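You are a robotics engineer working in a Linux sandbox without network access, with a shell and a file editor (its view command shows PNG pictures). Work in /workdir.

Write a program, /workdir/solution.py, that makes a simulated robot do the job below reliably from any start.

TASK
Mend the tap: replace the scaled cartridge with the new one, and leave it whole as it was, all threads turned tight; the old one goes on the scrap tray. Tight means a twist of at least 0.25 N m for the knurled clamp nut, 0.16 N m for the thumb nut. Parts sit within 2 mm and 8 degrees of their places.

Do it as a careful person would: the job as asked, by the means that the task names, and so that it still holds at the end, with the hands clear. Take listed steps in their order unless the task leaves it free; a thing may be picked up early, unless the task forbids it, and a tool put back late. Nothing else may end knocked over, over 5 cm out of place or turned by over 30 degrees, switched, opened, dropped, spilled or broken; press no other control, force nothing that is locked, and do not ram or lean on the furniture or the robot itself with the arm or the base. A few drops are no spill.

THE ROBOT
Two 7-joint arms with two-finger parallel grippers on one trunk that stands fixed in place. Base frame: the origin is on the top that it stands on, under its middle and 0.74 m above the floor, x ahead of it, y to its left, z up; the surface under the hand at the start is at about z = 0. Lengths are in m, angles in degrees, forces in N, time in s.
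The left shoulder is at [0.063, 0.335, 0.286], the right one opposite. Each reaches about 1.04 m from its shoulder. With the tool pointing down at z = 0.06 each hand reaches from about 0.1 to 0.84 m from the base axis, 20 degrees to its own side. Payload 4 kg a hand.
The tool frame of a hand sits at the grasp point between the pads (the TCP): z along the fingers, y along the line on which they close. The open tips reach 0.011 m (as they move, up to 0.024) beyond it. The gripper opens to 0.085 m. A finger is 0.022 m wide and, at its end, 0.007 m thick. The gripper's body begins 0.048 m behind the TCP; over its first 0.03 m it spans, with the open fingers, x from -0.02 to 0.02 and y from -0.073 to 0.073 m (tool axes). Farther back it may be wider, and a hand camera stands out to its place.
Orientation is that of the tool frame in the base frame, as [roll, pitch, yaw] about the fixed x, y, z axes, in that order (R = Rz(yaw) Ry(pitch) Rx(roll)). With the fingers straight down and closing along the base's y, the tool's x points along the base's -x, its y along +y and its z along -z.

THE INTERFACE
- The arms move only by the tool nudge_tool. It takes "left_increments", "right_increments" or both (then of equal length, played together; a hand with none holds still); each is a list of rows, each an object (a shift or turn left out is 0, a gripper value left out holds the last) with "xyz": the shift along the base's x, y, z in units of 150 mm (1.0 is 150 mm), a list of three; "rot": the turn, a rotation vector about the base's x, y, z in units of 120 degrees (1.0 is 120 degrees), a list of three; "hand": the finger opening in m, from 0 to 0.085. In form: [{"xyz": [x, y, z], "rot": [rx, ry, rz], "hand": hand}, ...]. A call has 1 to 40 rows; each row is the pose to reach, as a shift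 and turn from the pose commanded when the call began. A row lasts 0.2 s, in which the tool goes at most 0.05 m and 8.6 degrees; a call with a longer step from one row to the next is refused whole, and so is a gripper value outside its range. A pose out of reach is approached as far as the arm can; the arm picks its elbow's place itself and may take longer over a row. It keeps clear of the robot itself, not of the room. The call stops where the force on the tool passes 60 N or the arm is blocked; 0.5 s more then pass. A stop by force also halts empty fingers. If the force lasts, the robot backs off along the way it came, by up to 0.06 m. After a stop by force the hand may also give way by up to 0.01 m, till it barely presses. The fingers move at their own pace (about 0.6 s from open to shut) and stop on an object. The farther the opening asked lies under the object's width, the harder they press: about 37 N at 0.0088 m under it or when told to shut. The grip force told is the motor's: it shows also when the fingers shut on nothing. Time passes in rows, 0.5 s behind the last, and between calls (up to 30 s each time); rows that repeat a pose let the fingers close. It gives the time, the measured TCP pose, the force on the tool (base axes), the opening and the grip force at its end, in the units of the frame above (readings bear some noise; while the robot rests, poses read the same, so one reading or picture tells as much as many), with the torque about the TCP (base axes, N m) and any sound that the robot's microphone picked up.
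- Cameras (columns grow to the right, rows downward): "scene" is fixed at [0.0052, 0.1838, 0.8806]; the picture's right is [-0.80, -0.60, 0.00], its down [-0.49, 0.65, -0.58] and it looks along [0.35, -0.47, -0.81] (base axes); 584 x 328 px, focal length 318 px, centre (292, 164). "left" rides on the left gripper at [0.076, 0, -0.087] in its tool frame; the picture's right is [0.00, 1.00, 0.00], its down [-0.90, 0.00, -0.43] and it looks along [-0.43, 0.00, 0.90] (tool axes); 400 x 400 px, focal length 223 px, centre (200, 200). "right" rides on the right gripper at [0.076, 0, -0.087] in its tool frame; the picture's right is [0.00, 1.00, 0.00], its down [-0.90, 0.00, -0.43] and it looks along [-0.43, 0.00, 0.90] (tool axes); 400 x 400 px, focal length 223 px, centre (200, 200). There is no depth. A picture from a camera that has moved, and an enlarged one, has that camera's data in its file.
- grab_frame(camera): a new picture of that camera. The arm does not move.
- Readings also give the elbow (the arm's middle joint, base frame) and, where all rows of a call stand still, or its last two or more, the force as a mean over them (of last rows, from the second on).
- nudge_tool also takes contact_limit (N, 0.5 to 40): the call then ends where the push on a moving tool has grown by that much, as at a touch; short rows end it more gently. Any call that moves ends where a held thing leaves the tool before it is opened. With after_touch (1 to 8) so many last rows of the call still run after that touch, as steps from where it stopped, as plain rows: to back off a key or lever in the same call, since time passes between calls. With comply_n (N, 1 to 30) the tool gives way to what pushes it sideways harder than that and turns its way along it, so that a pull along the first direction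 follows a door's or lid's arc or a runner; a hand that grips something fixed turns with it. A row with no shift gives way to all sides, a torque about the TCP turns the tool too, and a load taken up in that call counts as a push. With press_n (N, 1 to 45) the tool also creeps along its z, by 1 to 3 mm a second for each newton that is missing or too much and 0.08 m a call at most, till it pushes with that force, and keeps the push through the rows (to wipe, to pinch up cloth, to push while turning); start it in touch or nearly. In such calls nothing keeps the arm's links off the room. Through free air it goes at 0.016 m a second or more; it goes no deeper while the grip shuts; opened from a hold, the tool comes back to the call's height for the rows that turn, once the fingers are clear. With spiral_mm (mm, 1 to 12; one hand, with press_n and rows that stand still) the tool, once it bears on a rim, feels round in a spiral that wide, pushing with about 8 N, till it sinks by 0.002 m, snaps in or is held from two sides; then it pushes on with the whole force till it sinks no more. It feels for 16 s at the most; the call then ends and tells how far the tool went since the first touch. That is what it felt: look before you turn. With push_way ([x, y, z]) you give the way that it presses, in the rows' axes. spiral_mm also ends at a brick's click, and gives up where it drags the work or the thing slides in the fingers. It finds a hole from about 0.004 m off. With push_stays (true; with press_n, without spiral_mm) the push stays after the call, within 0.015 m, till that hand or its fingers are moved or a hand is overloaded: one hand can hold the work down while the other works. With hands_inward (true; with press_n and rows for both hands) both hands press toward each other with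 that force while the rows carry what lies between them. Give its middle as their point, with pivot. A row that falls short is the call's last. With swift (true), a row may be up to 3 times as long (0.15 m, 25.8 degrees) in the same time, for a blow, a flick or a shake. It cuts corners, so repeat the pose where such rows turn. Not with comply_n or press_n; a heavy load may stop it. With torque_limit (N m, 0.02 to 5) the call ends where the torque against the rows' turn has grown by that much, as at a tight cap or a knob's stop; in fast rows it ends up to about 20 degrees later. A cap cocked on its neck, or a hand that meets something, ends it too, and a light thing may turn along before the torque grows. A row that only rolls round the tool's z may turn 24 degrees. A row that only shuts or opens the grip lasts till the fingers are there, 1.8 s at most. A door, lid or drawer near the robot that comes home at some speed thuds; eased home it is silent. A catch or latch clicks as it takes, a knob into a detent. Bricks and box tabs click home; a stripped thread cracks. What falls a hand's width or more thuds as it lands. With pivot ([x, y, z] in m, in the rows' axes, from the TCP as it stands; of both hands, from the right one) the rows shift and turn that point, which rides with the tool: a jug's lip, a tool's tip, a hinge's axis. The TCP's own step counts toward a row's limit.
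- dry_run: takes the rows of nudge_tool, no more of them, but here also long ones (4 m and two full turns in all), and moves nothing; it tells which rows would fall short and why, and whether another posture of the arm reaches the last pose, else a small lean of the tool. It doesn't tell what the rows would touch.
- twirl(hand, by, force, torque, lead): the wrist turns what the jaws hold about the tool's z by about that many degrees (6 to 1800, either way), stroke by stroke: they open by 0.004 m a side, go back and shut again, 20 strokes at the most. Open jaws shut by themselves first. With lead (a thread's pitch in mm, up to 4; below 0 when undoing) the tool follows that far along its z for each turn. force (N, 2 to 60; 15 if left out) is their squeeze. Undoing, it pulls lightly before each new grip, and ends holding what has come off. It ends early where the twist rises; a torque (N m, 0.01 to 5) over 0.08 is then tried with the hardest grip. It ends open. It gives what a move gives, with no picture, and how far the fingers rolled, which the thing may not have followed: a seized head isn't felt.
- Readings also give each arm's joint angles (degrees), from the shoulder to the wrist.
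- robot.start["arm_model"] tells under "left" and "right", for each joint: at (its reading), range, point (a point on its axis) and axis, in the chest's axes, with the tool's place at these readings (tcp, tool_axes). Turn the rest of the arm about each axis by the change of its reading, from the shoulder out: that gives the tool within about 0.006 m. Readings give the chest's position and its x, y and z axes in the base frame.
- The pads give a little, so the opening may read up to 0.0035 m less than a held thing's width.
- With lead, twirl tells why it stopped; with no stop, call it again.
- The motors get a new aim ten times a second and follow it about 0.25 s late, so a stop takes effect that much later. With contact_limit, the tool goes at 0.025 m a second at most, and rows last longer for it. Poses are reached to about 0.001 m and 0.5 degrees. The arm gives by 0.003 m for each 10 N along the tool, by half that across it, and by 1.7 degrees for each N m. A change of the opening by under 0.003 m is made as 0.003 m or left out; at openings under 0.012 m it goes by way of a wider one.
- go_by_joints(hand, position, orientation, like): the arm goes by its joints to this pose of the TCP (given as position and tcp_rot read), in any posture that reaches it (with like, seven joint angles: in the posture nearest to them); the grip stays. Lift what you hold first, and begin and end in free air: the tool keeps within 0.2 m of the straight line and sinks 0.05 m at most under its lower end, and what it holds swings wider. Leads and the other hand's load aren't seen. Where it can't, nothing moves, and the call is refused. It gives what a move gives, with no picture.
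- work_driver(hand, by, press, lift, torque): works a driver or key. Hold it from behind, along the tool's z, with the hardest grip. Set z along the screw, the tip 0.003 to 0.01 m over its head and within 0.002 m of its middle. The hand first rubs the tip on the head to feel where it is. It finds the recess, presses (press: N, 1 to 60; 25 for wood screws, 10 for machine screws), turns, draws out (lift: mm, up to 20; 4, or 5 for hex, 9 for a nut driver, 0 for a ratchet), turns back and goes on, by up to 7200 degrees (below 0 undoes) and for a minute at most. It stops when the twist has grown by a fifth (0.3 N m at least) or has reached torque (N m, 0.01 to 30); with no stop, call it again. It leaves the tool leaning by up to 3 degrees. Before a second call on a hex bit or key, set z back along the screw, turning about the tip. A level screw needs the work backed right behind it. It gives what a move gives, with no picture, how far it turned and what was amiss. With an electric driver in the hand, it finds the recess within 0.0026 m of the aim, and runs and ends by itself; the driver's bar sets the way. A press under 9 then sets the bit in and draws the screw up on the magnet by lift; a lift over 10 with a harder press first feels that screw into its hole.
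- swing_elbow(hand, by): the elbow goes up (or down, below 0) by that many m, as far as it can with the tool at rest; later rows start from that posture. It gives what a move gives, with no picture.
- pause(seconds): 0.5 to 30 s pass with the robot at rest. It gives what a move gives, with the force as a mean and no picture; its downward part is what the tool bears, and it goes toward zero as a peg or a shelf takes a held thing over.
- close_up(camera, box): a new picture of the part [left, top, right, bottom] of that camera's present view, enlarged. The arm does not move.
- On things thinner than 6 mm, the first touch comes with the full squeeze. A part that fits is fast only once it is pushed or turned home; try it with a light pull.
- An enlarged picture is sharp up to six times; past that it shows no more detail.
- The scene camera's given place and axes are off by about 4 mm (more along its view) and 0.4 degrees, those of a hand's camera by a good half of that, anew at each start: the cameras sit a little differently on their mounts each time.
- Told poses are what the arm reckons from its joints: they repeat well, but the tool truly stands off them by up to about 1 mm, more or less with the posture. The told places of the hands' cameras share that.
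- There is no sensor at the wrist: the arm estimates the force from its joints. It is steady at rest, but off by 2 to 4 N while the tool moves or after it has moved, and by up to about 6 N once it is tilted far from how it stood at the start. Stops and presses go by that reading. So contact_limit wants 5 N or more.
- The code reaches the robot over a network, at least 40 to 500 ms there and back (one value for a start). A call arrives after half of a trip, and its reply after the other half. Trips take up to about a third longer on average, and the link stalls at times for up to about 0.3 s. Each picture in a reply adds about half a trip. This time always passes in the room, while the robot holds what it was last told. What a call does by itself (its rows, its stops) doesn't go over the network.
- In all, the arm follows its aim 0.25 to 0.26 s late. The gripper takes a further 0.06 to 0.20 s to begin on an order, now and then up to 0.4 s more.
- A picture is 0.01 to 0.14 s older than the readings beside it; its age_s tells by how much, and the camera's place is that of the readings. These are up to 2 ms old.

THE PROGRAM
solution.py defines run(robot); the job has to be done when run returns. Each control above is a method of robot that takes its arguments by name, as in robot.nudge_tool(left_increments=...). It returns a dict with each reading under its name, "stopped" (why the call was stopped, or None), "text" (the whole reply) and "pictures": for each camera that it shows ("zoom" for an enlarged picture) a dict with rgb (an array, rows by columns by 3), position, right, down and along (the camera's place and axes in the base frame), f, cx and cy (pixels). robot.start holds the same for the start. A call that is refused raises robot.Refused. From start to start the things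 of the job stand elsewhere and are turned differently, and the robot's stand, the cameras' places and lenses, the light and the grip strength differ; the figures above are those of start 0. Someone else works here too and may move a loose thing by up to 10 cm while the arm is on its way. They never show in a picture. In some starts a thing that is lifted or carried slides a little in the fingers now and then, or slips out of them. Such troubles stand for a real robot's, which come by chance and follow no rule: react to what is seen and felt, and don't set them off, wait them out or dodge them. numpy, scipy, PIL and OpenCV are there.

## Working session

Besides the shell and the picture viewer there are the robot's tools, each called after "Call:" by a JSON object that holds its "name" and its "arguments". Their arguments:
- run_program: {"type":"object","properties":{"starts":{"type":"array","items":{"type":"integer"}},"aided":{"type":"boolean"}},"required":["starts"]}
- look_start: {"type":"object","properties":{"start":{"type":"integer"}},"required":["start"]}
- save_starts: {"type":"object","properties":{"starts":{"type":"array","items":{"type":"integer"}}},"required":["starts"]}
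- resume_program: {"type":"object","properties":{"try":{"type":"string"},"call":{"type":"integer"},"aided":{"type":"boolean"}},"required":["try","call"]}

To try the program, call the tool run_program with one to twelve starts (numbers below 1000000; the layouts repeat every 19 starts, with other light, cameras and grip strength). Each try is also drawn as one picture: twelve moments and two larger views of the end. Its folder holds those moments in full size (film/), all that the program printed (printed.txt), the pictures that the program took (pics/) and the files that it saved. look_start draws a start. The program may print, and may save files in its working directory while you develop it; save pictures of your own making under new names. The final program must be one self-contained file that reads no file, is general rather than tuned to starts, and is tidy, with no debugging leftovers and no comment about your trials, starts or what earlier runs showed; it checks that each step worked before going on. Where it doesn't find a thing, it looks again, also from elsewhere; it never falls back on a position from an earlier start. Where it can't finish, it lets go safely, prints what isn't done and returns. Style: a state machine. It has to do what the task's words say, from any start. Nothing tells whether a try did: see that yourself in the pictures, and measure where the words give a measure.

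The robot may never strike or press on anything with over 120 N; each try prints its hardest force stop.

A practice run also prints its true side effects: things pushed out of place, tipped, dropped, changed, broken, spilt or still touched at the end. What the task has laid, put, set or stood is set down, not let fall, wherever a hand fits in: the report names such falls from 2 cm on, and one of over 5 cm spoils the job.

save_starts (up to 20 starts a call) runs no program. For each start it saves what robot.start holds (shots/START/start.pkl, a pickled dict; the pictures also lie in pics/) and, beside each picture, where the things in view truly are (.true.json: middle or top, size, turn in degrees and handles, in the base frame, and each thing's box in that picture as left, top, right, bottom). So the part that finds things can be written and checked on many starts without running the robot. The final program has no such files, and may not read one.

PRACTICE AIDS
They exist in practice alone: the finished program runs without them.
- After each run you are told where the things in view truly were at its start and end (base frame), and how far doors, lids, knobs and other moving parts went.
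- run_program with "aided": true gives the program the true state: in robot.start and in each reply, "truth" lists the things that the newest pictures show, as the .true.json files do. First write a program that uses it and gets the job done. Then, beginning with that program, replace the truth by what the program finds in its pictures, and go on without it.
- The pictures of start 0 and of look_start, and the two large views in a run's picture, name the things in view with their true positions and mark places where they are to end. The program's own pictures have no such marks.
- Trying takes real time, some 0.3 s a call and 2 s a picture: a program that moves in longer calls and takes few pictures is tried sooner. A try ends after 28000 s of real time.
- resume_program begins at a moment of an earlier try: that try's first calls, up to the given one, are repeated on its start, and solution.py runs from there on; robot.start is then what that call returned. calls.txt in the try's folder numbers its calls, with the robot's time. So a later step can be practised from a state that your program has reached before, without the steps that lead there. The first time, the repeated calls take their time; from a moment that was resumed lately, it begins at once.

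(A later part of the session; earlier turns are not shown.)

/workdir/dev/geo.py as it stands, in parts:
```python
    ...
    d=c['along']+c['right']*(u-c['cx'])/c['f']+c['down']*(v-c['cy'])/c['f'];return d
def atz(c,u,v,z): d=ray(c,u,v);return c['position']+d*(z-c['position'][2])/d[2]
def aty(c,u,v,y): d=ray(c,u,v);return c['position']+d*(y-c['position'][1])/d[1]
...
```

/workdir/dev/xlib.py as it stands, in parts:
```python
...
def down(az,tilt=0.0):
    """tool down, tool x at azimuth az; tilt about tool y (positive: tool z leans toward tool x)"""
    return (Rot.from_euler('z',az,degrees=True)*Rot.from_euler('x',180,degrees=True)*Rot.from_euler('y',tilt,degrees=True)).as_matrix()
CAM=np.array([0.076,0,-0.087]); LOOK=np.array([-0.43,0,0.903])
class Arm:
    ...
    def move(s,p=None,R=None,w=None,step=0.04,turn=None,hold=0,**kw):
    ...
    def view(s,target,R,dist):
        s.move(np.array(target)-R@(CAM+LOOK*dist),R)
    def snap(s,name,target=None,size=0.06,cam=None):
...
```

```bash
cd /workdir; mkdir -p src; cat > src/00_head.py <<'E'
"""Replace the cartridge of a mixer tap with a two-armed robot.

The arm farther from the tap does the work; the nearer one holds the tap's board
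down while push fits are pulled. Parts are located by fitting their outlines to
pictures of the hand camera, which is first calibrated on the lever's two dots.
Lengths are in m, angles in degrees, poses are 4 x 4 matrices in the base frame.
"""
from dataclasses import dataclass, field
from itertools import product

import cv2
import numpy as np
from scipy import ndimage
from scipy.optimize import least_squares
from scipy.spatial.transform import Rotation

MM = 0.001
UP = np.array([0.0, 0.0, 1.0])


class Trouble(Exception):
    """A step did not work, but may be tried again."""


class Slipped(Trouble):
    """The held part has left the fingers."""


class GiveUp(Exception):
    """The job cannot be finished."""


# ---------------------------------------------------------------- geometry

def wrap(angle):
    return (angle + 180.0) % 360.0 - 180.0


def heading(angle):
    return np.array([np.cos(np.radians(angle)), np.sin(np.radians(angle)), 0.0])


def bearing(vector):
    return float(np.degrees(np.arctan2(vector[1], vector[0])))


def norm(vectors):
    return np.linalg.norm(vectors, axis=-1)


def unit(vectors):
    return vectors / np.maximum(norm(vectors), 1e-12)[..., None]


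def pose(position=(0, 0, 0), turn=(0, 0, 0)):
    """The pose with this position and this rotation vector."""
    matrix = np.eye(4)
    matrix[:3, :3] = Rotation.from_rotvec(np.array(turn, float), degrees=True).as_matrix()
    matrix[:3, 3] = position
    return matrix


def inverse(frame):
    return np.linalg.inv(frame)


def apply(frame, points):
    return np.asarray(points) @ frame[:3, :3].T + frame[:3, 3]


def shifted(frame, offset):
    moved = frame.copy()
    moved[:3, 3] += offset
    return moved


def at_height(frame, z):
    return shifted(frame, UP * (z - frame[2, 3]))


def turn_of(frame):
    return Rotation.from_matrix(frame[:3, :3]).as_rotvec(degrees=True)


def lean_of(frame):
    """Angle between the frame's z and the vertical."""
    return float(np.degrees(np.arccos(np.clip(frame[2, 2], -1, 1))))


def yaw_of(frame):
    """The turn about the vertical that is left when the lean is taken out."""
    return bearing([frame[0, 0] + frame[1, 1], frame[1, 0] - frame[0, 1]])


def upright(frame):
    return pose(frame[:3, 3], UP * yaw_of(frame))


FLIP = pose(turn=(180, 0, 0))


def tool_pose(position, azimuth, tilt=0.0):
    """Fingers down, the camera toward azimuth; a tilt swings the tips toward the camera's side."""
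    return pose(position, UP * azimuth) @ FLIP @ pose(turn=(0, tilt, 0))


E
cat > src/20_view.py <<'E'
# ---------------------------------------------------------------- pictures

def camera_pose(picture):
    frame = np.eye(4)
    axes = np.column_stack([picture["right"], picture["down"], picture["along"]])
    frame[:3, :3] = Rotation.from_matrix(axes).as_matrix()
    frame[:3, 3] = picture["position"]
    return frame


def tip_reach(opening):
    """How far the finger tips stand beyond the TCP."""
    return np.sqrt(0.0575 ** 2 - (opening / 2 - 0.0055) ** 2) - 0.033


def ramp(values, zero, one):
    return np.clip((values - zero) / (one - zero), 0, 1)


def sample(image, pixels, outside=0.0):
    """Bilinear values of an image at an array of (column, row) places."""
    flat = pixels.reshape(-1, 2).astype(np.float32)
    padded = np.resize(flat, (len(flat) // 1024 + 1, 1024, 2))
    values = cv2.remap(image, padded, None, cv2.INTER_LINEAR, borderValue=(outside,) * 4)
    return values.reshape(-1, *image.shape[2:])[:len(flat)].reshape(pixels.shape[:-1] + image.shape[2:])


class View:
    """A picture with its camera's pose, and the gripper that hides some of it."""

    def __init__(self, picture, correction, tool, opening):
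        self.rgb = np.asarray(picture["rgb"], np.float32)
        self.told = camera_pose(picture)
        self.camera = self.told @ correction
        self.eye = self.camera[:3, 3]
        self.focal = picture["f"]
        self.centre = np.array([picture["cx"], picture["cy"]]) - 0.5
        self.tool, self.opening = tool, opening
        self.cache = {}

    def project(self, points):
        local = (np.asarray(points) - self.eye) @ self.camera[:3, :3]
        return self.centre + self.focal * local[..., :2] / np.maximum(local[..., 2:], 1e-3)

    def on_plane(self, pixel, z):
        ray = self.camera[:3, :3] @ np.append((np.asarray(pixel) - self.centre) / self.focal, 1.0)
        return self.eye + ray * (z - self.eye[2]) / ray[2]

    def scale(self, point):
        """Pixels per metre at a point."""
        return self.focal / max((point - self.eye) @ self.camera[:3, 2], 0.02)

    def shows(self, points):
        """Which points lie in the picture and are not hidden by the gripper."""
        pixels = self.project(points)
        seen = np.all((pixels > 2) & (pixels < np.array(self.rgb.shape[1::-1]) - 3), axis=-1)
        to_tool = inverse(self.tool)
        eye = apply(to_tool, self.eye)
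        rays = apply(to_tool, points) - eye
        rays[np.abs(rays) < 1e-9] = 1e-9
        half, tip = self.opening / 2, tip_reach(self.opening)
        boxes = [((-0.022, -0.075, -0.08), (0.022, 0.075, -0.044))]
        for side in (-1, 1):
            boxes.append(((-0.012, side * (half - 0.0005), tip - 0.04), (0.012, side * (half + 0.016), tip + 0.001)))
            boxes.append(((-0.02, side * (half + 0.003), -0.05), (0.02, side * (half + 0.04), tip - 0.026)))
        for corner, opposite in boxes:
            first, second = (corner - eye) / rays, (opposite - eye) / rays
            enter, leave = np.minimum(first, second).max(-1), np.maximum(first, second).min(-1)
            seen &= ~((enter < leave) & (enter < 1) & (leave > 0))
        return seen

    def gradients(self):
        """Colour gradients along columns and rows, with the dark tones stretched."""
        if "gradients" not in self.cache:
            tones = cv2.GaussianBlur(np.sqrt(self.rgb + 8) * 16, (0, 0), 1.0)
            self.cache["gradients"] = [cv2.Sobel(tones, cv2.CV_32F, *order, scale=1 / 8) for order in ((1, 0), (0, 1))]
        return self.cache["gradients"]

    def edge_field(self, blur):
        """Thin edges as vectors of twice their normal's angle, spread over so many pixels."""
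        if "edges" not in self.cache:
            gx, gy = self.gradients()
            xx, yy, xy = (gx * gx).mean(2), (gy * gy).mean(2), (gx * gy).mean(2)
            double = np.arctan2(2 * xy, xx - yy)
            strength = np.sqrt(np.hypot(2 * xy, xx - yy))
            grid = np.dstack(np.meshgrid(np.arange(strength.shape[1]), np.arange(strength.shape[0])))
            normal = np.dstack([np.cos(double / 2), np.sin(double / 2)])
            ridge = np.all([strength >= sample(strength, grid + s * normal) for s in (-1, 1)], axis=0)
            beside = np.minimum(*[sample(strength, grid + s * normal) for s in (-3, 3)])
            grain = max(np.percentile(strength, 30), 0.35)
            weight = ridge * ramp(strength - beside, 1.5 * grain, 6 * grain)
            self.cache["edges"] = np.dstack([weight * np.cos(double), weight * np.sin(double)]).astype(np.float32)
        blur = round(blur, 1)
        if blur not in self.cache:
            spread = cv2.GaussianBlur(self.cache["edges"], (0, 0), blur) * blur * np.sqrt(2 * np.pi)
            self.cache[blur] = (spread / np.maximum(norm(spread), 1)[..., None]).astype(np.float32)
        return self.cache[blur]

    def colour(self, name):
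        """How much each pixel looks like a named colour, from 0 to 1."""
        if name not in self.cache:
            hue, saturation, value = cv2.split(cv2.cvtColor(cv2.GaussianBlur(self.rgb, (0, 0), 0.8), cv2.COLOR_RGB2HSV))
            if name == "black":
                likeness = ramp(value / np.percentile(value, 80), 0.7, 0.45) * ramp(saturation * value, 40, 22)
            else:
                middle, width, least = HUES[name]
                likeness = (ramp(np.abs(wrap(hue - middle)), width + 8, width)
                            * ramp(saturation, 0.6 * least, least) * ramp(saturation * value, 10, 22))
            self.cache[name] = likeness.astype(np.float32)
        return self.cache[name]


E
cat > src/10_models.py <<'E'
# Hue, its tolerance and the least saturation of the colours that are looked for.
HUES = {"red": (0, 12, 0.4), "blue": (212, 22, 0.3), "brass": (45, 12, 0.45), "wood": (31, 13, 0.25)}
E
cat > src/25_dots.py <<'E'
def round_spots(view, colour, radius):
    """Middles of the round patches of a colour whose radius is about so many pixels."""
    likeness = view.colour(colour)
    contours, _ = cv2.findContours((likeness > 0.5).astype(np.uint8), cv2.RETR_LIST, cv2.CHAIN_APPROX_NONE)
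    gx, gy = view.gradients()
    spots = []
    for contour in contours:
        area = cv2.contourArea(contour)
        if len(contour) < 8 or not 0.35 < area / (np.pi * radius ** 2) < 1.7:
            continue
        middle, (short, long), _ = cv2.fitEllipse(contour)
        if short < 0.55 * long or abs(area / (np.pi * short * long / 4) - 1) > 0.1:
            continue
        rim = contour[:, 0].astype(float)
        outward = unit(rim - middle)
        steps = np.linspace(-3, 3, 25)
        places = rim[:, None] + steps[:, None] * outward[:, None]
        slope = norm(sample(gx, places) * outward[:, None, :1] + sample(gy, places) * outward[:, None, 1:])
        rim += outward * steps[slope.argmax(1), None]
        spots.append(np.array(cv2.fitEllipse(rim.astype(np.float32))[0]))
    return spots


def lever_dots(view, near):
    """Pixels of the lever's red and blue dot, which lie about as far off as the point near."""
    scale = view.scale(near)
    pairs = [np.array(pair) for pair in product(*(round_spots(view, c, DOT_RADIUS * scale) for c in ("red", "blue")))
             if 0.6 < norm(pair[0] - pair[1]) / (DOT_SPACING * scale) < 1.3]
    return min(pairs, key=lambda pair: norm(pair.mean(0) - view.project(near)), default=None)


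E
cat > dev/load.py <<'E'
import glob,pickle,sys,json
from PIL import Image
exec(compile(''.join(open(f).read() for f in sorted(glob.glob('/workdir/src/*.py'))),'src','exec'))
np.set_printoptions(precision=4,suppress=True,linewidth=200)
def LV(f,corr=np.eye(4)):
    d=pickle.load(open(glob.glob('/workdir/runs/'+f.replace('/','*/')+'.pkl')[0],'rb'))
    T=np.eye(4);T[:3,:3]=d['R'];T[:3,3]=d['p']
    v=View(d,corr,T,d['w']);v.truth={t['name']:t for t in d.get('truth') or []};return v
def montage(ims,n,out='/workdir/v/a.png'):
    h=max(i.shape[0] for i in ims);w=max(i.shape[1] for i in ims)
    W=np.zeros((h*((len(ims)+n-1)//n),w*n,3),np.uint8)
    for k,i in enumerate(ims):
        if i.ndim==2: i=np.dstack([i]*3)
        W[(k//n)*h:(k//n)*h+i.shape[0],(k%n)*w:(k%n)*w+i.shape[1]]=np.clip(i,0,255)
    Image.fromarray(W).save(out)
E
cat > dev/c1.py <<'E'
exec(open('/workdir/dev/load.py').read())
DOT_RADIUS=0.0025;DOT_SPACING=0.008
D=np.array([0.282,-0.14,0.151])
V=[LV('014/cal%d'%k) for k in range(7)]+[LV('003/top%d'%a) for a in (-90,0,90)]
O=[lever_dots(v,D) for v in V]
print([o is not None for o in O])
print(inverse(V[0].tool)@V[0].told)
def res(x,ff):
    C=pose(x[:3]*MM,x[3:6]);r=[]
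    for v,o in zip(V,O):
        if o is None: continue
        l=apply(inverse(v.told@C),x[6:12].reshape(2,3)*MM)
        r+=list(((v.centre+v.focal*(1+ff*x[12])*l[:,:2]/l[:,2:]-o)/v.scale(D)/MM).ravel())
    return np.r_[np.array(r)/0.1,x[:3]/2.5,x[3:6]/0.25,x[12]/0.02]
for ff in (1,0):
    s=least_squares(res,np.r_[np.zeros(6),D/MM,D/MM,0],args=(ff,));print(s.x);print(np.sqrt(np.diag(np.linalg.inv(s.jac.T@s.jac))));print(np.std(s.fun[:-7]*0.1))
print((s.fun[:-7]*0.1).reshape(-1,4).round(2).tolist())
np.save('/workdir/dev/corr0.npy',pose(s.x[:3]*MM,s.x[3:6]))
montage([LV('014/sl').rgb,V[0].rgb,V[2].rgb],3)
E
python3 dev/c1.py
```

```text
[True, True, True, True, True, True, True, True, True, True]
[[ 0.002  -0.9027 -0.4303  0.0756]
 [ 1.      0.0024 -0.0004 -0.0007]
 [ 0.0014 -0.4302  0.9027 -0.0884]
 [ 0.      0.      0.      1.    ]]
[   0.7227   -0.1313    4.3197   -0.0844    0.107     0.0184  280.6263 -136.1236  152.2288  280.6402 -144.2193  152.3382    0.0017]
[0.1419 0.1382 1.6964 0.0398 0.0456 0.1496 0.0739 0.0608 0.1509 0.0729 0.0612 0.1495 0.0103]
0.08841961867854119
[   0.7314   -0.1275    4.5913   -0.0844    0.1041    0.0195  280.6251 -136.1221  152.2394  280.6386 -144.2189  152.3483    0.    ]
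[0.1323 0.1363 0.5768 0.0398 0.0423 0.1495 0.0735 0.0601 0.1376 0.0723 0.0612 0.1373 0.02  ]
0.08793179851368874
[[0.11, 0.03, 0.1, 0.1], [0.04, -0.13, 0.03, -0.13], [0.07, -0.09, 0.13, 0.06], [-0.11, 0.02, -0.05, 0.0], [-0.07, 0.01, -0.02, 0.02], [0.17, 0.1, 0.08, 0.0], [-0.02, 0.13, 0.08, -0.0], [-0.15, -0.11, -0.16, -0.03], [-0.1, -0.02, 0.07, 0.12], [-0.1, -0.0, -0.11, -0.08]]
```

View /workdir/v/a.png

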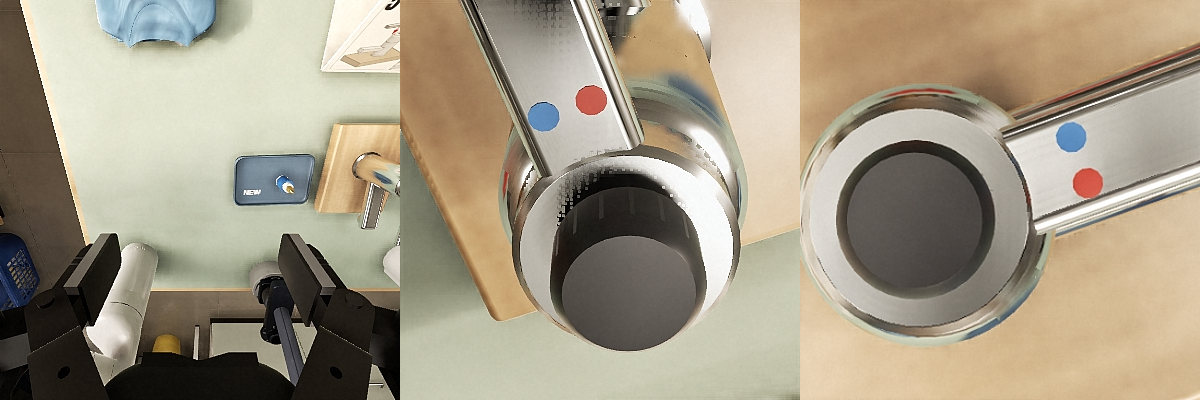

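```bash
cd /workdir; cat > src/10_models.py <<'E'
# ---------------------------------------------------------------- the things

# Hue, its tolerance and the least saturation of the colours that are looked for.
HUES = {"red": (0, 12, 0.4), "blue": (212, 22, 0.3), "brass": (45, 12, 0.45), "wood": (31, 13, 0.25)}


def no_points():
    return np.zeros((0, 3))


@dataclass
class Shape:
    """What a camera can see of a thing: sharp edges, turned walls and colours."""

    points: np.ndarray = field(default_factory=no_points)
    tangents: np.ndarray = field(default_factory=no_points)
    walls: np.ndarray = field(default_factory=no_points)  # radius, height, slope of the normal
    solids: list = field(default_factory=list)  # tests of whether points lie inside
    paints: list = field(default_factory=list)  # colour name, points

    def __add__(self, other):
        return Shape(np.vstack([self.points, other.points]), np.vstack([self.tangents, other.tangents]),
                     np.vstack([self.walls, other.walls]), self.solids + other.solids, self.paints + other.paints)

    def moved(self, frame):
        """The shape in another pose; turned walls can only be raised."""
        back = inverse(frame)
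        return Shape(apply(frame, self.points), self.tangents @ frame[:3, :3].T, self.walls + (0, frame[2, 3], 0),
                     [lambda points, test=test: test(apply(back, points)) for test in self.solids],
                     [(name, apply(frame, points)) for name, points in self.paints])

    def contains(self, points):
        return np.any([test(points) for test in self.solids], axis=0)

    def without(self, other):
        keep = ~other.contains(self.points)
        return Shape(self.points[keep], self.tangents[keep], self.walls,
                     [lambda points: self.contains(points) & ~other.contains(points)], self.paints)

    def unhidden(self, points, eye):
        steps = np.r_[0.6:30:1.2, 30:170:4] * MM
        return ~self.contains(points[:, None] + steps[:, None] * unit(eye - points)[:, None]).any(1)

    def outline(self, eye):
        """Points and tangents of the edges and silhouettes that show from a place."""
        radius, height, slope = self.walls.T
        cosine = (radius + slope * (height - eye[2])) / max(norm(eye[:2]), 1e-6)
        grazed = np.abs(cosine) < 1
        points, tangents = [self.points], [self.tangents]
        for side in (-1, 1):
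            angle = np.arctan2(eye[1], eye[0]) + side * np.arccos(cosine[grazed])
            outward = np.column_stack([np.cos(angle), np.sin(angle), 0 * angle])
            points.append(outward * radius[grazed, None] + UP * height[grazed, None])
            tangents.append(unit(np.cross(outward + UP * slope[grazed, None], points[-1] - eye)))
        points, tangents = np.vstack(points), np.vstack(tangents)
        seen = self.unhidden(points, eye)
        return points[seen], tangents[seen]


# The makers of shapes take millimetres.

def ring(radius, height):
    angle = np.linspace(0, 2 * np.pi, int(5 * radius) + 6, endpoint=False)
    outward = np.column_stack([np.cos(angle), np.sin(angle), 0 * angle])
    return Shape((outward * radius + UP * height) * MM, np.cross(UP, outward))


def rings(*sizes):
    return sum((ring(*size) for size in sizes), Shape())


def lines(*corners, pitch=1.2):
    shape = Shape()
    for start, end in zip(np.array(corners[:-1], float), np.array(corners[1:], float)):
        count = max(int(norm(end - start) / pitch), 2)
        points = start + (end - start) * (np.arange(count)[:, None] + 0.5) / count
        shape += Shape(points * MM, np.tile(unit(end - start), (count, 1)))
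    return shape


def oblong(x0, x1, half_width, z, pitch=1.2):
    return lines(*[(x, side * half_width, z) for x, side in ((x0, -1), (x1, -1), (x1, 1), (x0, 1), (x0, -1))], pitch=pitch)


def block(x0, x1, half_width, z0, z1):
    low, high = np.array([x0, -half_width, z0]) + 0.15, np.array([x1, half_width, z1]) - 0.15
    return Shape(solids=[lambda points: np.all((points > low * MM) & (points < high * MM), axis=-1)])


def turned(*profile, bore=((-1, 0),)):
    """A solid of revolution from its (radius, height) corners, bottom to top."""
    (radii, heights), (bore_radii, bore_heights) = np.array(profile, float).T, np.array(bore, float).T

    def inside(points):
        radius, height = norm(points[..., :2]) / MM, points[..., 2] / MM
        return ((height > heights[0] + 0.15) & (height < heights[-1] - 0.15)
                & (radius < np.interp(height, heights, radii) - 0.2)
                & (radius > np.interp(height, bore_heights, bore_radii) + 0.2))

    side = lines(*[(radius, 0, height) for radius, height in profile])
    slope = -side.tangents[:, 0] / side.tangents[:, 2]
    return Shape(walls=np.column_stack([side.points[:, 0], side.points[:, 2], slope]), solids=[inside])


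def painted(colour, shape):
    return Shape(paints=[(colour, shape.points[::3])])


DOT_RADIUS, DOT_SPACING = 2.5 * MM, 8.1 * MM
DOTS = np.array([[0.0274, -DOT_SPACING / 2, 0.0142], [0.0274, DOT_SPACING / 2, 0.0142]])  # red, blue
BOARD = (-77, 107, 68)  # back, front, half width
BOARD_TOP = 0.030

# Each part's origin is the middle of its underside; x points along the key, the handle or the spout.
THUMB_NUT_SHAPE = (turned((12, 0), (12, 12.2), (10.3, 13.9)) + rings((12, 0), (12, 12.2), (10.3, 13.9), (3.2, 0))
                   + painted("black", rings((7, 14), (12.1, 7), (8, -0.1))))
HANDLE = (block(17, 93, 9, -8, 0) + lines((19, -9, -2), (93, -9, -2)) + lines((19, 9, -2), (93, 9, -2))
          + lines((93, -7, -1), (93, 7, -1))).moved(pose((0, 0, 0.0114), (0, -6, 0)))
LEVER_SHAPE = (turned((18, 0), (18, 12.4), (16.5, 13.9)).without(block(-4.8, 4.8, 4.8, -1, 15)) + HANDLE
               + rings((18, 0), (18, 12.4), (16.5, 13.9)) + oblong(-4.5, 4.5, 4.5, 13.9, 0.6)
               + sum(((ring(2.5, 0.1) + painted(colour, ring(1, 0.1))).moved(pose(place, (0, -6, 0)))
                      for colour, place in zip(("red", "blue"), DOTS)), Shape()))
DOME_SHAPE = (turned((23.8, 0), (23.8, 28), (23, 31), (21, 33.7), (17, 35.4), (9.8, 36), bore=((21.5, 33), (9.5, 33.1)))
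              + rings((23.8, 0), (21.5, 0), (9.5, 36), (9.5, 33.1)))
CLAMP_NUT_SHAPE = (turned((20, 0), (20, 24), (19, 25), bore=((16.5, 22), (9.3, 22.1)))
                   + rings((20, 0), (16.5, 0), (19, 25), (9.3, 25), (9.3, 22.1))
                   + painted("brass", rings((14, 25.1), (20.1, 16), (18.3, -0.1))))
CARTRIDGE_SHAPE = (turned((12.5, 0), (12.5, 34)) + turned((8.7, 34), (8.7, 42)) + turned((2.4, 55), (2.4, 64))
                   + rings((12.5, 0), (12.5, 34), (8.7, 34), (8.7, 42), (1.8, 64))
                   + block(-4, 4, 4, 42, 55) + oblong(-4, 4, 4, 55, 0.7) + oblong(-4, 4, 4, 42, 0.7)
                   + sum((lines((x, y, 42), (x, y, 55)) for x, y in product((-4, 4), repeat=2)), Shape())
                   + block(12, 16, 2.5, 2, 20) + oblong(12.3, 16, 2.5, 20, 0.6)
                   + lines((16, -2.5, 6), (16, -2.5, 20), pitch=0.7) + lines((16, 2.5, 6), (16, 2.5, 20), pitch=0.7))
NEW_CARTRIDGE_SHAPE = (CARTRIDGE_SHAPE + rings((12.5, 4), (12.5, 7)) + painted("blue", rings((12.6, 14), (10.7, 34.1)))
                       + painted("red", lines((16.1, 0, 6), (16.1, 0, 19), (13, 0, 20.2), pitch=0.4)))
BODY_SHAPE = ((turned((23.8, 80), (23.8, 102), bore=((13, 0),))
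               + turned((16.3, 102), (16.3, 116), bore=((13, 114), (14.5, 116)))
               + rings((23.8, 102), (16.3, 102), (16.3, 116), (14.5, 116), (13, 114))).without(block(10, 18, 3.7, 95, 120))
              + lines((16, -3.5, 102), (16, -3.5, 116), (13, -3.5, 116))
              + lines((16, 3.5, 102), (16, 3.5, 116), (13, 3.5, 116)))


E
cat > src/22_fit.py <<'E'
# ---------------------------------------------------------------- fitting shapes to pictures

def seen_outline(view, shape, frame):
    """The points of a shape's outline that a view shows, with their normals in the picture."""
    points, tangents = shape.outline(apply(inverse(frame), view.eye))
    points, tangents = apply(frame, points), tangents @ frame[:3, :3].T
    along = view.project(points + tangents * MM) - view.project(points)
    seen = view.shows(points) & (norm(along) > 0.2 * MM * view.scale(frame[:3, 3]))
    return points[seen], unit(along[seen, ::-1] * (1, -1))


def match(view, shape, frame, offsets=np.zeros((1, 3)), slack=0.2 * MM, most=600):
    """How well a view shows the shape at each of these offsets from a pose, from 0 to 1."""
    points, normals = seen_outline(view, shape, frame)
    if len(points) < 40:
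        return np.zeros(len(offsets))
    every = len(points) // most + 1
    points, (nx, ny) = points[::every], normals[::every].T
    edges = sample(view.edge_field(max(slack * view.scale(points.mean(0)), 0.9)), view.project(points + offsets[:, None]))
    score = (edges[..., 0] * (nx * nx - ny * ny) + edges[..., 1] * 2 * nx * ny).mean(1)
    colours = []
    for name, patch in shape.paints:
        patch = apply(frame, patch[shape.unhidden(patch, apply(inverse(frame), view.eye))])
        patch = patch[view.shows(patch)]
        if len(patch) > 2:
            colours.append(sample(view.colour(name), view.project(patch + offsets[:, None])).mean(1))
    return score * (0.5 + 0.5 * ramp(np.mean(colours, axis=0), 0.05, 0.5)) if colours else score


def grid(reach, pitch, first=(1, 0, 0), second=(0, 1, 0)):
    """Offsets on a square grid along two directions."""
    steps = np.arange(-round(reach / pitch), round(reach / pitch) + 1) * pitch
    return (steps[:, None, None] * np.array(first) + steps[:, None] * np.array(second)).reshape(-1, 3)


def scan(views, shape, frames, offsets, slack, count):
    """The best few (score, pose) among these poses shifted by these offsets."""
    found = []
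    for frame in frames:
        scores = np.mean([match(view, shape, frame, offsets, slack, most=200) for view in views], axis=0)
        for _ in range(count):
            best = scores.argmax()
            found.append((scores[best], shifted(frame, offsets[best])))
            scores[norm(offsets - offsets[best]) < 3 * slack] = -1
    return sorted(found, key=lambda item: -item[0])[:count]


def refine(views, shape, frame, freedoms):
    """Pull a shape onto the edges near it; gives (score, pose).

    Each freedom is a shift in mm and a turn in degrees about the shape's origin, in base axes.
    """
    freedoms = np.array(freedoms, float)
    for reach in np.array([1.0, 0.7, 0.5, 0.35, 0.25, 0.25]) * MM:
        rows, gaps, weights = [], [], []
        for view in views:
            points, normals = seen_outline(view, shape, frame)
            if len(points) < 40:
                continue
            scale = view.scale(points.mean(0))
            width = max(reach * scale, 1.0)
            steps = np.arange(-2 * width - 1, 2 * width + 1, 0.25)
            pixels = view.project(points)
            places = pixels[:, None] + steps[:, None] * normals[:, None]
            gx, gy = (sample(gradient, places) for gradient in view.gradients())
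            nx, ny = normals.T[..., None, None]
            slope = ndimage.gaussian_filter1d(norm(gx * nx + gy * ny) - norm(gy * nx - gx * ny), 2, axis=1)
            peaks = (slope[:, 1:-1] >= slope[:, :-2]) & (slope[:, 1:-1] > slope[:, 2:])
            merit = peaks * np.log1p(np.maximum(slope[:, 1:-1], 0) / 4) * np.exp(-0.5 * (steps[1:-1] / width) ** 2)
            moves = freedoms[:, None, :3] * MM + np.cross(np.radians(freedoms[:, None, 3:]), points - frame[:3, 3])
            rows.append(((view.project(points + moves) - pixels) * normals).sum(-1).T / width)
            gaps.append(steps[1:-1][merit.argmax(1)] / width)
            weights.append(np.minimum(merit.max(1), 1.5))
        if not rows:
            return 0.0, frame
        rows, gaps, weights = np.vstack(rows), np.concatenate(gaps), np.concatenate(weights)
        step = np.zeros(len(freedoms))
        for _ in range(5):
            weighted = rows.T * weights / (1 + 4 * (gaps - rows @ step) ** 2)
            step = np.linalg.solve(weighted @ rows + 0.05 * np.eye(len(step)), weighted @ gaps)
        change = step @ freedoms
        frame = pose(frame[:3, 3] + change[:3] * MM, change[3:]) @ shifted(frame, -frame[:3, 3])
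    return float(np.mean([match(view, shape, frame)[0] for view in views])), frame


FREE = np.eye(6)
SLIDE, SLIDE_AND_TURN = FREE[:2], FREE[[0, 1, 5]]


def fit(views, shape, frames, offsets, freedoms, slack=0.8 * MM):
    """The best (score, pose) of a shape near these poses."""
    starts = scan(views, shape, frames, offsets, slack, 4)
    return max((refine(views, shape, frame, freedoms) for _, frame in starts), key=lambda item: item[0])


E
cat >> dev/load.py <<'E'
def overlay(v,shape,T,z=1.5,text=''):
    im=cv2.resize(v.rgb,None,fx=z,fy=z,interpolation=cv2.INTER_CUBIC).clip(0,255).astype(np.uint8)
    P,N=seen_outline(v,shape,T)
    for u in (v.project(P)+0.5)*z-0.5: cv2.circle(im,(int(round(u[0]*8)),int(round(u[1]*8))),7,(255,0,255),-1,cv2.LINE_AA,3)
    cv2.putText(im,text,(4,16),0,0.5,(0,0,0),3);cv2.putText(im,text,(4,16),0,0.5,(255,255,0),1)
    return im
def desc(T): return '%s yaw %.1f lean %.1f'%((T[:3,3]/MM).round(2),yaw_of(T),lean_of(T))
E
cat > dev/m1.py <<'E'
exec(open('/workdir/dev/load.py').read())
C=np.load('/workdir/dev/corr0.npy')
def acc(items,rmax,h0,h1,name):
    rs=np.arange(1.5,rmax,0.1);hs=np.arange(h0,h1,0.2);A=np.zeros((len(hs),len(rs)))
    ang=np.linspace(0,2*np.pi,90,endpoint=False);o=np.column_stack([np.cos(ang),np.sin(ang),0*ang]);t=np.cross(UP,o)
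    for v,T in items:
        P=apply(T,(rs[None,:,None,None]*o+hs[:,None,None,None]*UP)*MM)
        u=v.project(P);d=unit(v.project(P+t@T[:3,:3].T*1e-4)-u);nx,ny=d[...,1],-d[...,0]
        e=sample(v.edge_field(1.0),u);A+=(e[...,0]*(nx*nx-ny*ny)+e[...,1]*2*nx*ny).mean(-1)/len(items)
    pk=(A==ndimage.maximum_filter(A,7))&(A>0.14)
    print(name,sorted([(round(float(A[i,j]),2),round(float(rs[j]),1),round(float(hs[i]),1)) for i,j in zip(*np.nonzero(pk))],reverse=True)[:10])
ims=[]
def go(f,shape,p,yaw=180,tilt=0,fr=SLIDE_AND_TURN):
    v=LV(f,C);s,T=fit([v],shape,[pose(p,UP*yaw)@pose(turn=(0,tilt,0))],grid(0.004,0.001),fr);print(f,round(s,2),desc(T));ims.append(overlay(v,shape,T));return v,T
a=go('005/park_nut',THUMB_NUT_SHAPE,(.4,.02,0));acc([a],14,-2,17,'thumb')
a=go('006/park_dome',DOME_SHAPE,(.4,-.05,0));acc([a],26,-2,39,'dome')
a=go('007/park_clamp',CLAMP_NUT_SHAPE,(.36,.198,0));acc([a],22,-2,28,'clamp')
a=go('010/new',NEW_CARTRIDGE_SHAPE,(.2675,.008,0.004),182);acc([a],14,-2,68,'new')
a=go('010/seat',BODY_SHAPE,(.308,-.139,0));b=LV('010/seat2',C);acc([a,(b,a[1])],26,90,120,'seat')
a=go('014/cal0',LEVER_SHAPE+THUMB_NUT_SHAPE.moved(pose(UP*0.0139)),(.308,-.14,0.138))
acc([(LV('014/cal%d'%k,C),at_height(a[1],0)) for k in range(7)],26,100,170,'top')
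montage(ims,3)
E
python3 dev/m1.py
```

```text
005/park_nut 0.57 [400.81  19.74   0.  ] yaw 180.0 lean 0.0
thumb [(0.81, 10.4, 14.2), (0.53, 12.3, 10.8), (0.45, 12.0, -0.2), (0.2, 13.8, 6.8), (0.15, 3.7, -0.0)]
006/park_dome 0.35 [399.98 -49.92   0.  ] yaw -180.0 lean 0.0
dome [(0.62, 9.7, 34.8), (0.48, 21.7, 31.8), (0.46, 20.6, 33.2), (0.45, 9.0, 33.0), (0.43, 10.8, 33.0), (0.42, 18.2, 36.8), (0.41, 22.2, 30.8), (0.41, 21.8, 28.8), (0.41, 21.0, 30.0), (0.39, 10.0, 31.2)]
007/park_clamp 0.65 [360.08 198.66   0.  ] yaw 180.0 lean 0.0
clamp [(0.88, 9.3, 25.0), (0.83, 18.7, 25.2), (0.57, 20.2, 22.6), (0.53, 8.8, 23.4), (0.39, 19.8, -1.2), (0.38, 20.3, 0.8), (0.36, 6.5, 18.6), (0.28, 14.3, 4.8), (0.26, 21.4, 4.4), (0.26, 2.9, 10.6)]
010/new 0.59 [268.64   7.92   4.  ] yaw -178.1 lean 0.0
new [(0.74, 1.5, 64.0), (0.65, 12.4, 33.8), (0.57, 9.0, 41.8), (0.52, 8.9, 33.6), (0.52, 2.6, 62.4), (0.44, 4.8, 39.6), (0.42, 4.3, 40.6), (0.41, 4.7, 41.2), (0.4, 12.8, 8.4), (0.4, 12.6, 7.4)]
010/seat 0.43 [ 309.2  -139.69    0.  ] yaw -179.6 lean 0.0
seat [(0.61, 15.9, 114.6), (0.52, 13.2, 113.0), (0.51, 23.5, 100.8), (0.5, 13.4, 115.2), (0.45, 12.9, 100.6), (0.44, 15.7, 119.8), (0.42, 16.3, 110.4), (0.39, 22.6, 108.2), (0.39, 22.4, 110.0), (0.39, 12.1, 110.6)]
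014/cal0 0.4 [ 307.95 -140.    138.  ] yaw -179.5 lean 0.0
top [(0.41, 18.0, 150.8), (0.37, 10.9, 165.2), (0.36, 17.9, 152.8), (0.32, 12.6, 161.4), (0.29, 20.1, 147.4), (0.29, 19.5, 149.0), (0.28, 19.8, 150.2), (0.28, 18.8, 149.0), (0.26, 11.8, 168.8), (0.25, 12.4, 152.6)]
```

View /workdir/v/a.png

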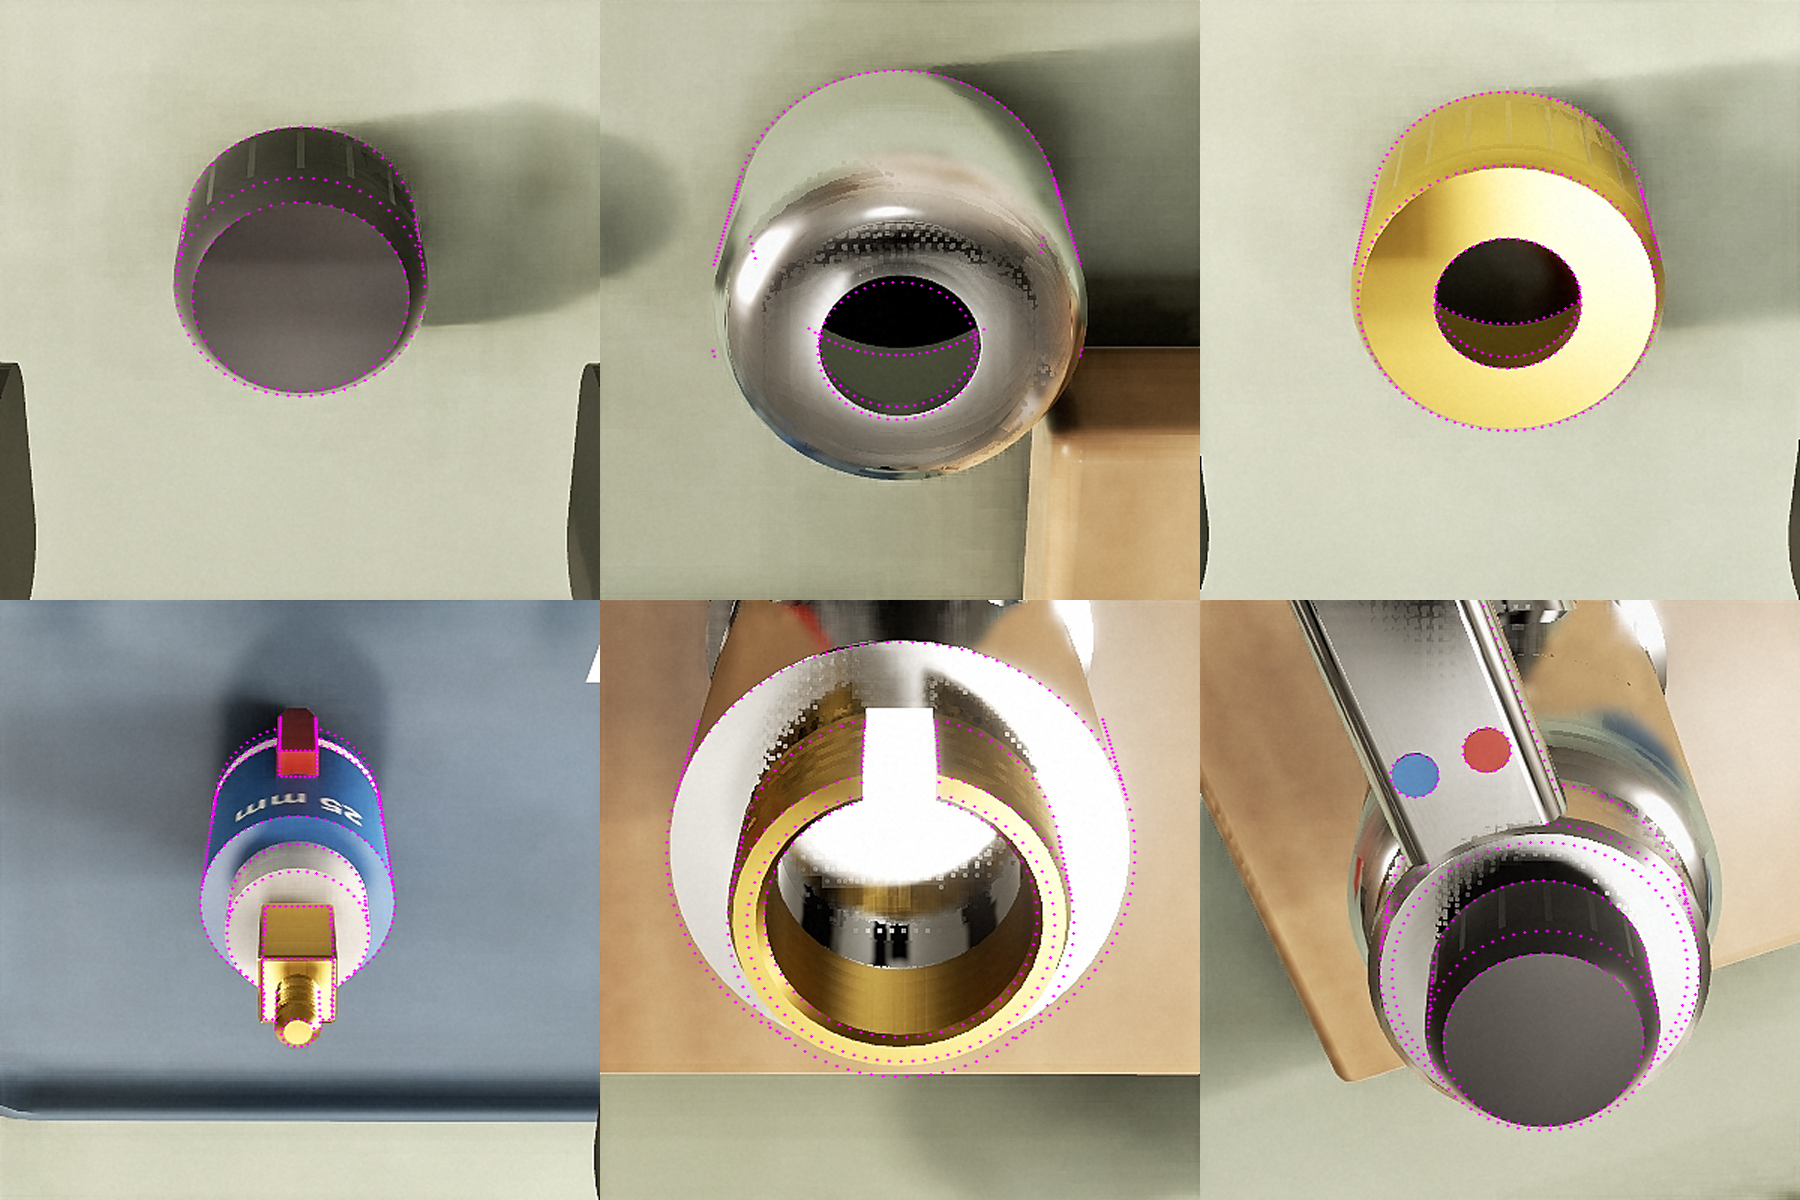

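```bash
cd /workdir; cat > dev/e13.py <<'E'
def run(robot):
    a=Arm(robot,'left');b=Arm(robot,'right')
    b.move([0.3,-0.6,0.35],down(-70))
    tap=np.array([0.3084,-0.1393,0.0])
    a.move(tap+[0,0,0.25],down(-180),w=0.085)
    def views(name,P,size,L):
        P=np.array(P)
        for k,(az,tl,d) in enumerate(L):
            a.move([a.cp[0],a.cp[1],0.26]);
            if abs(az-views.az)>170: a.move(R=down((az+views.az)/2))
            views.az=az
            p=P-down(az,tl)@(CAM+LOOK*d);a.move([p[0],p[1],0.26],down(az,tl));a.view(P,down(az,tl),d);a.snap('%s%d'%(name,k),P,size)
    views.az=-180
    views('seat',tap+[0,0,0.108],0.065,[(-180,0,.17),(-90,0,.17),(0,0,.17),(80,-35,.25)])
    views('dome',[0.4,-0.05,0.02],0.075,[(90,0,.18),(0,10,.18),(-90,0,.18),(-90,-25,.25),(-170,25,.25)])
    views('thumb',[0.4,0.02,0.008],0.05,[(-180,0,.19),(-90,0,.19),(0,0,.19),(90,-35,.28)])
    views('lever',[0.385,0.129,0.01],0.14,[(100,-35,.32),(0,0,.22),(-90,0,.2),(-180,0,.2)])
    views('hub',[0.41,0.129,0.01],0.07,[(-180,0,.18),(0,10,.18)])
    views('clamp',[0.36,0.198,0.013],0.065,[(90,-35,.25),(0,0,.18),(-90,0,.18),(-180,0,.18)])
    views('new',[0.268,0.008,0.036],0.08,[(-180,-20,.22),(-90,0,.2),(0,0,.2),(90,-35,.28)])
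E
cat dev/xlib.py dev/e13.py > solution.py
```

```text
(no output)
```

Call:
{"name": "resume_program", "arguments": {"try": "010_start0", "call": 159, "aided": true}}

```text
start 0: the program ran to its end; ended at 658 s after 111 calls; force stops 0; side effects: none; picture: runs/015_start0/film.png
truly, at the start (base frame, m): new cartridge middle [0.266, 0.008, 0.036], turned -88.0 degrees; tap lever middle [0.27, -0.14, 0.149], turned -90.0 degrees; dome cover middle [0.308, -0.14, 0.12], turned -90.0 degrees; thumb nut middle [0.308, -0.14, 0.159], turned -90.0 degrees; scrap tray middle [0.248, -0.362, 0.014], turned -21.0 degrees; mixer tap leaflet middle [0.561, -0.24, 0.133], turned -91.0 degrees; folded blue t-shirt middle [0.594, 0.244, 0.03], turned 91.0 degrees; folded grey t-shirt middle [0.598, 0.251, 0.01], turned 89.0 degrees; spare mixer tap middle [0.29, -0.14, 0.058], turned -90.0 degrees; blue spares tray middle [0.267, 0.028, 0.006], turned -88.0 degrees; yellow whale t-shirt middle [0.604, -0.547, 0.033], its own corners (two of the hem, then the upper outer ends) [[0.692, -0.512, 0.013], [0.61, -0.507, 0.002], [0.527, -0.479, 0.004], [0.639, -0.639, 0.001]], the middle of its top edge [0.523, -0.585, 0.006], 21% lying open
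truly, at the end (base frame, m): new cartridge middle [0.266, 0.008, 0.036], turned -88.0 degrees; tap lever middle [0.376, 0.129, 0.007], turned -90.0 degrees; dome cover middle [0.4, -0.05, 0.018], turned -90.0 degrees; thumb nut middle [0.4, 0.02, 0.007], turned 0.0 degrees; scaled cartridge middle [0.158, -0.001, 0.032], turned -19.0 degrees; scrap tray middle [0.248, -0.362, 0.014], turned -21.0 degrees; blue spares tray middle [0.267, 0.028, 0.006], turned -88.0 degrees; spare mixer tap middle [0.291, -0.139, 0.058], turned -90.0 degrees; folded blue t-shirt middle [0.594, 0.244, 0.03], turned 91.0 degrees; folded grey t-shirt middle [0.598, 0.251, 0.01], turned 89.0 degrees; yellow whale t-shirt middle [0.604, -0.547, 0.033], its own corners (two of the hem, then the upper outer ends) [[0.692, -0.512, 0.013], [0.61, -0.507, 0.002], [0.527, -0.479, 0.004], [0.639, -0.639, 0.001]], the middle of its top edge [0.523, -0.585, 0.006], 21% lying open
```

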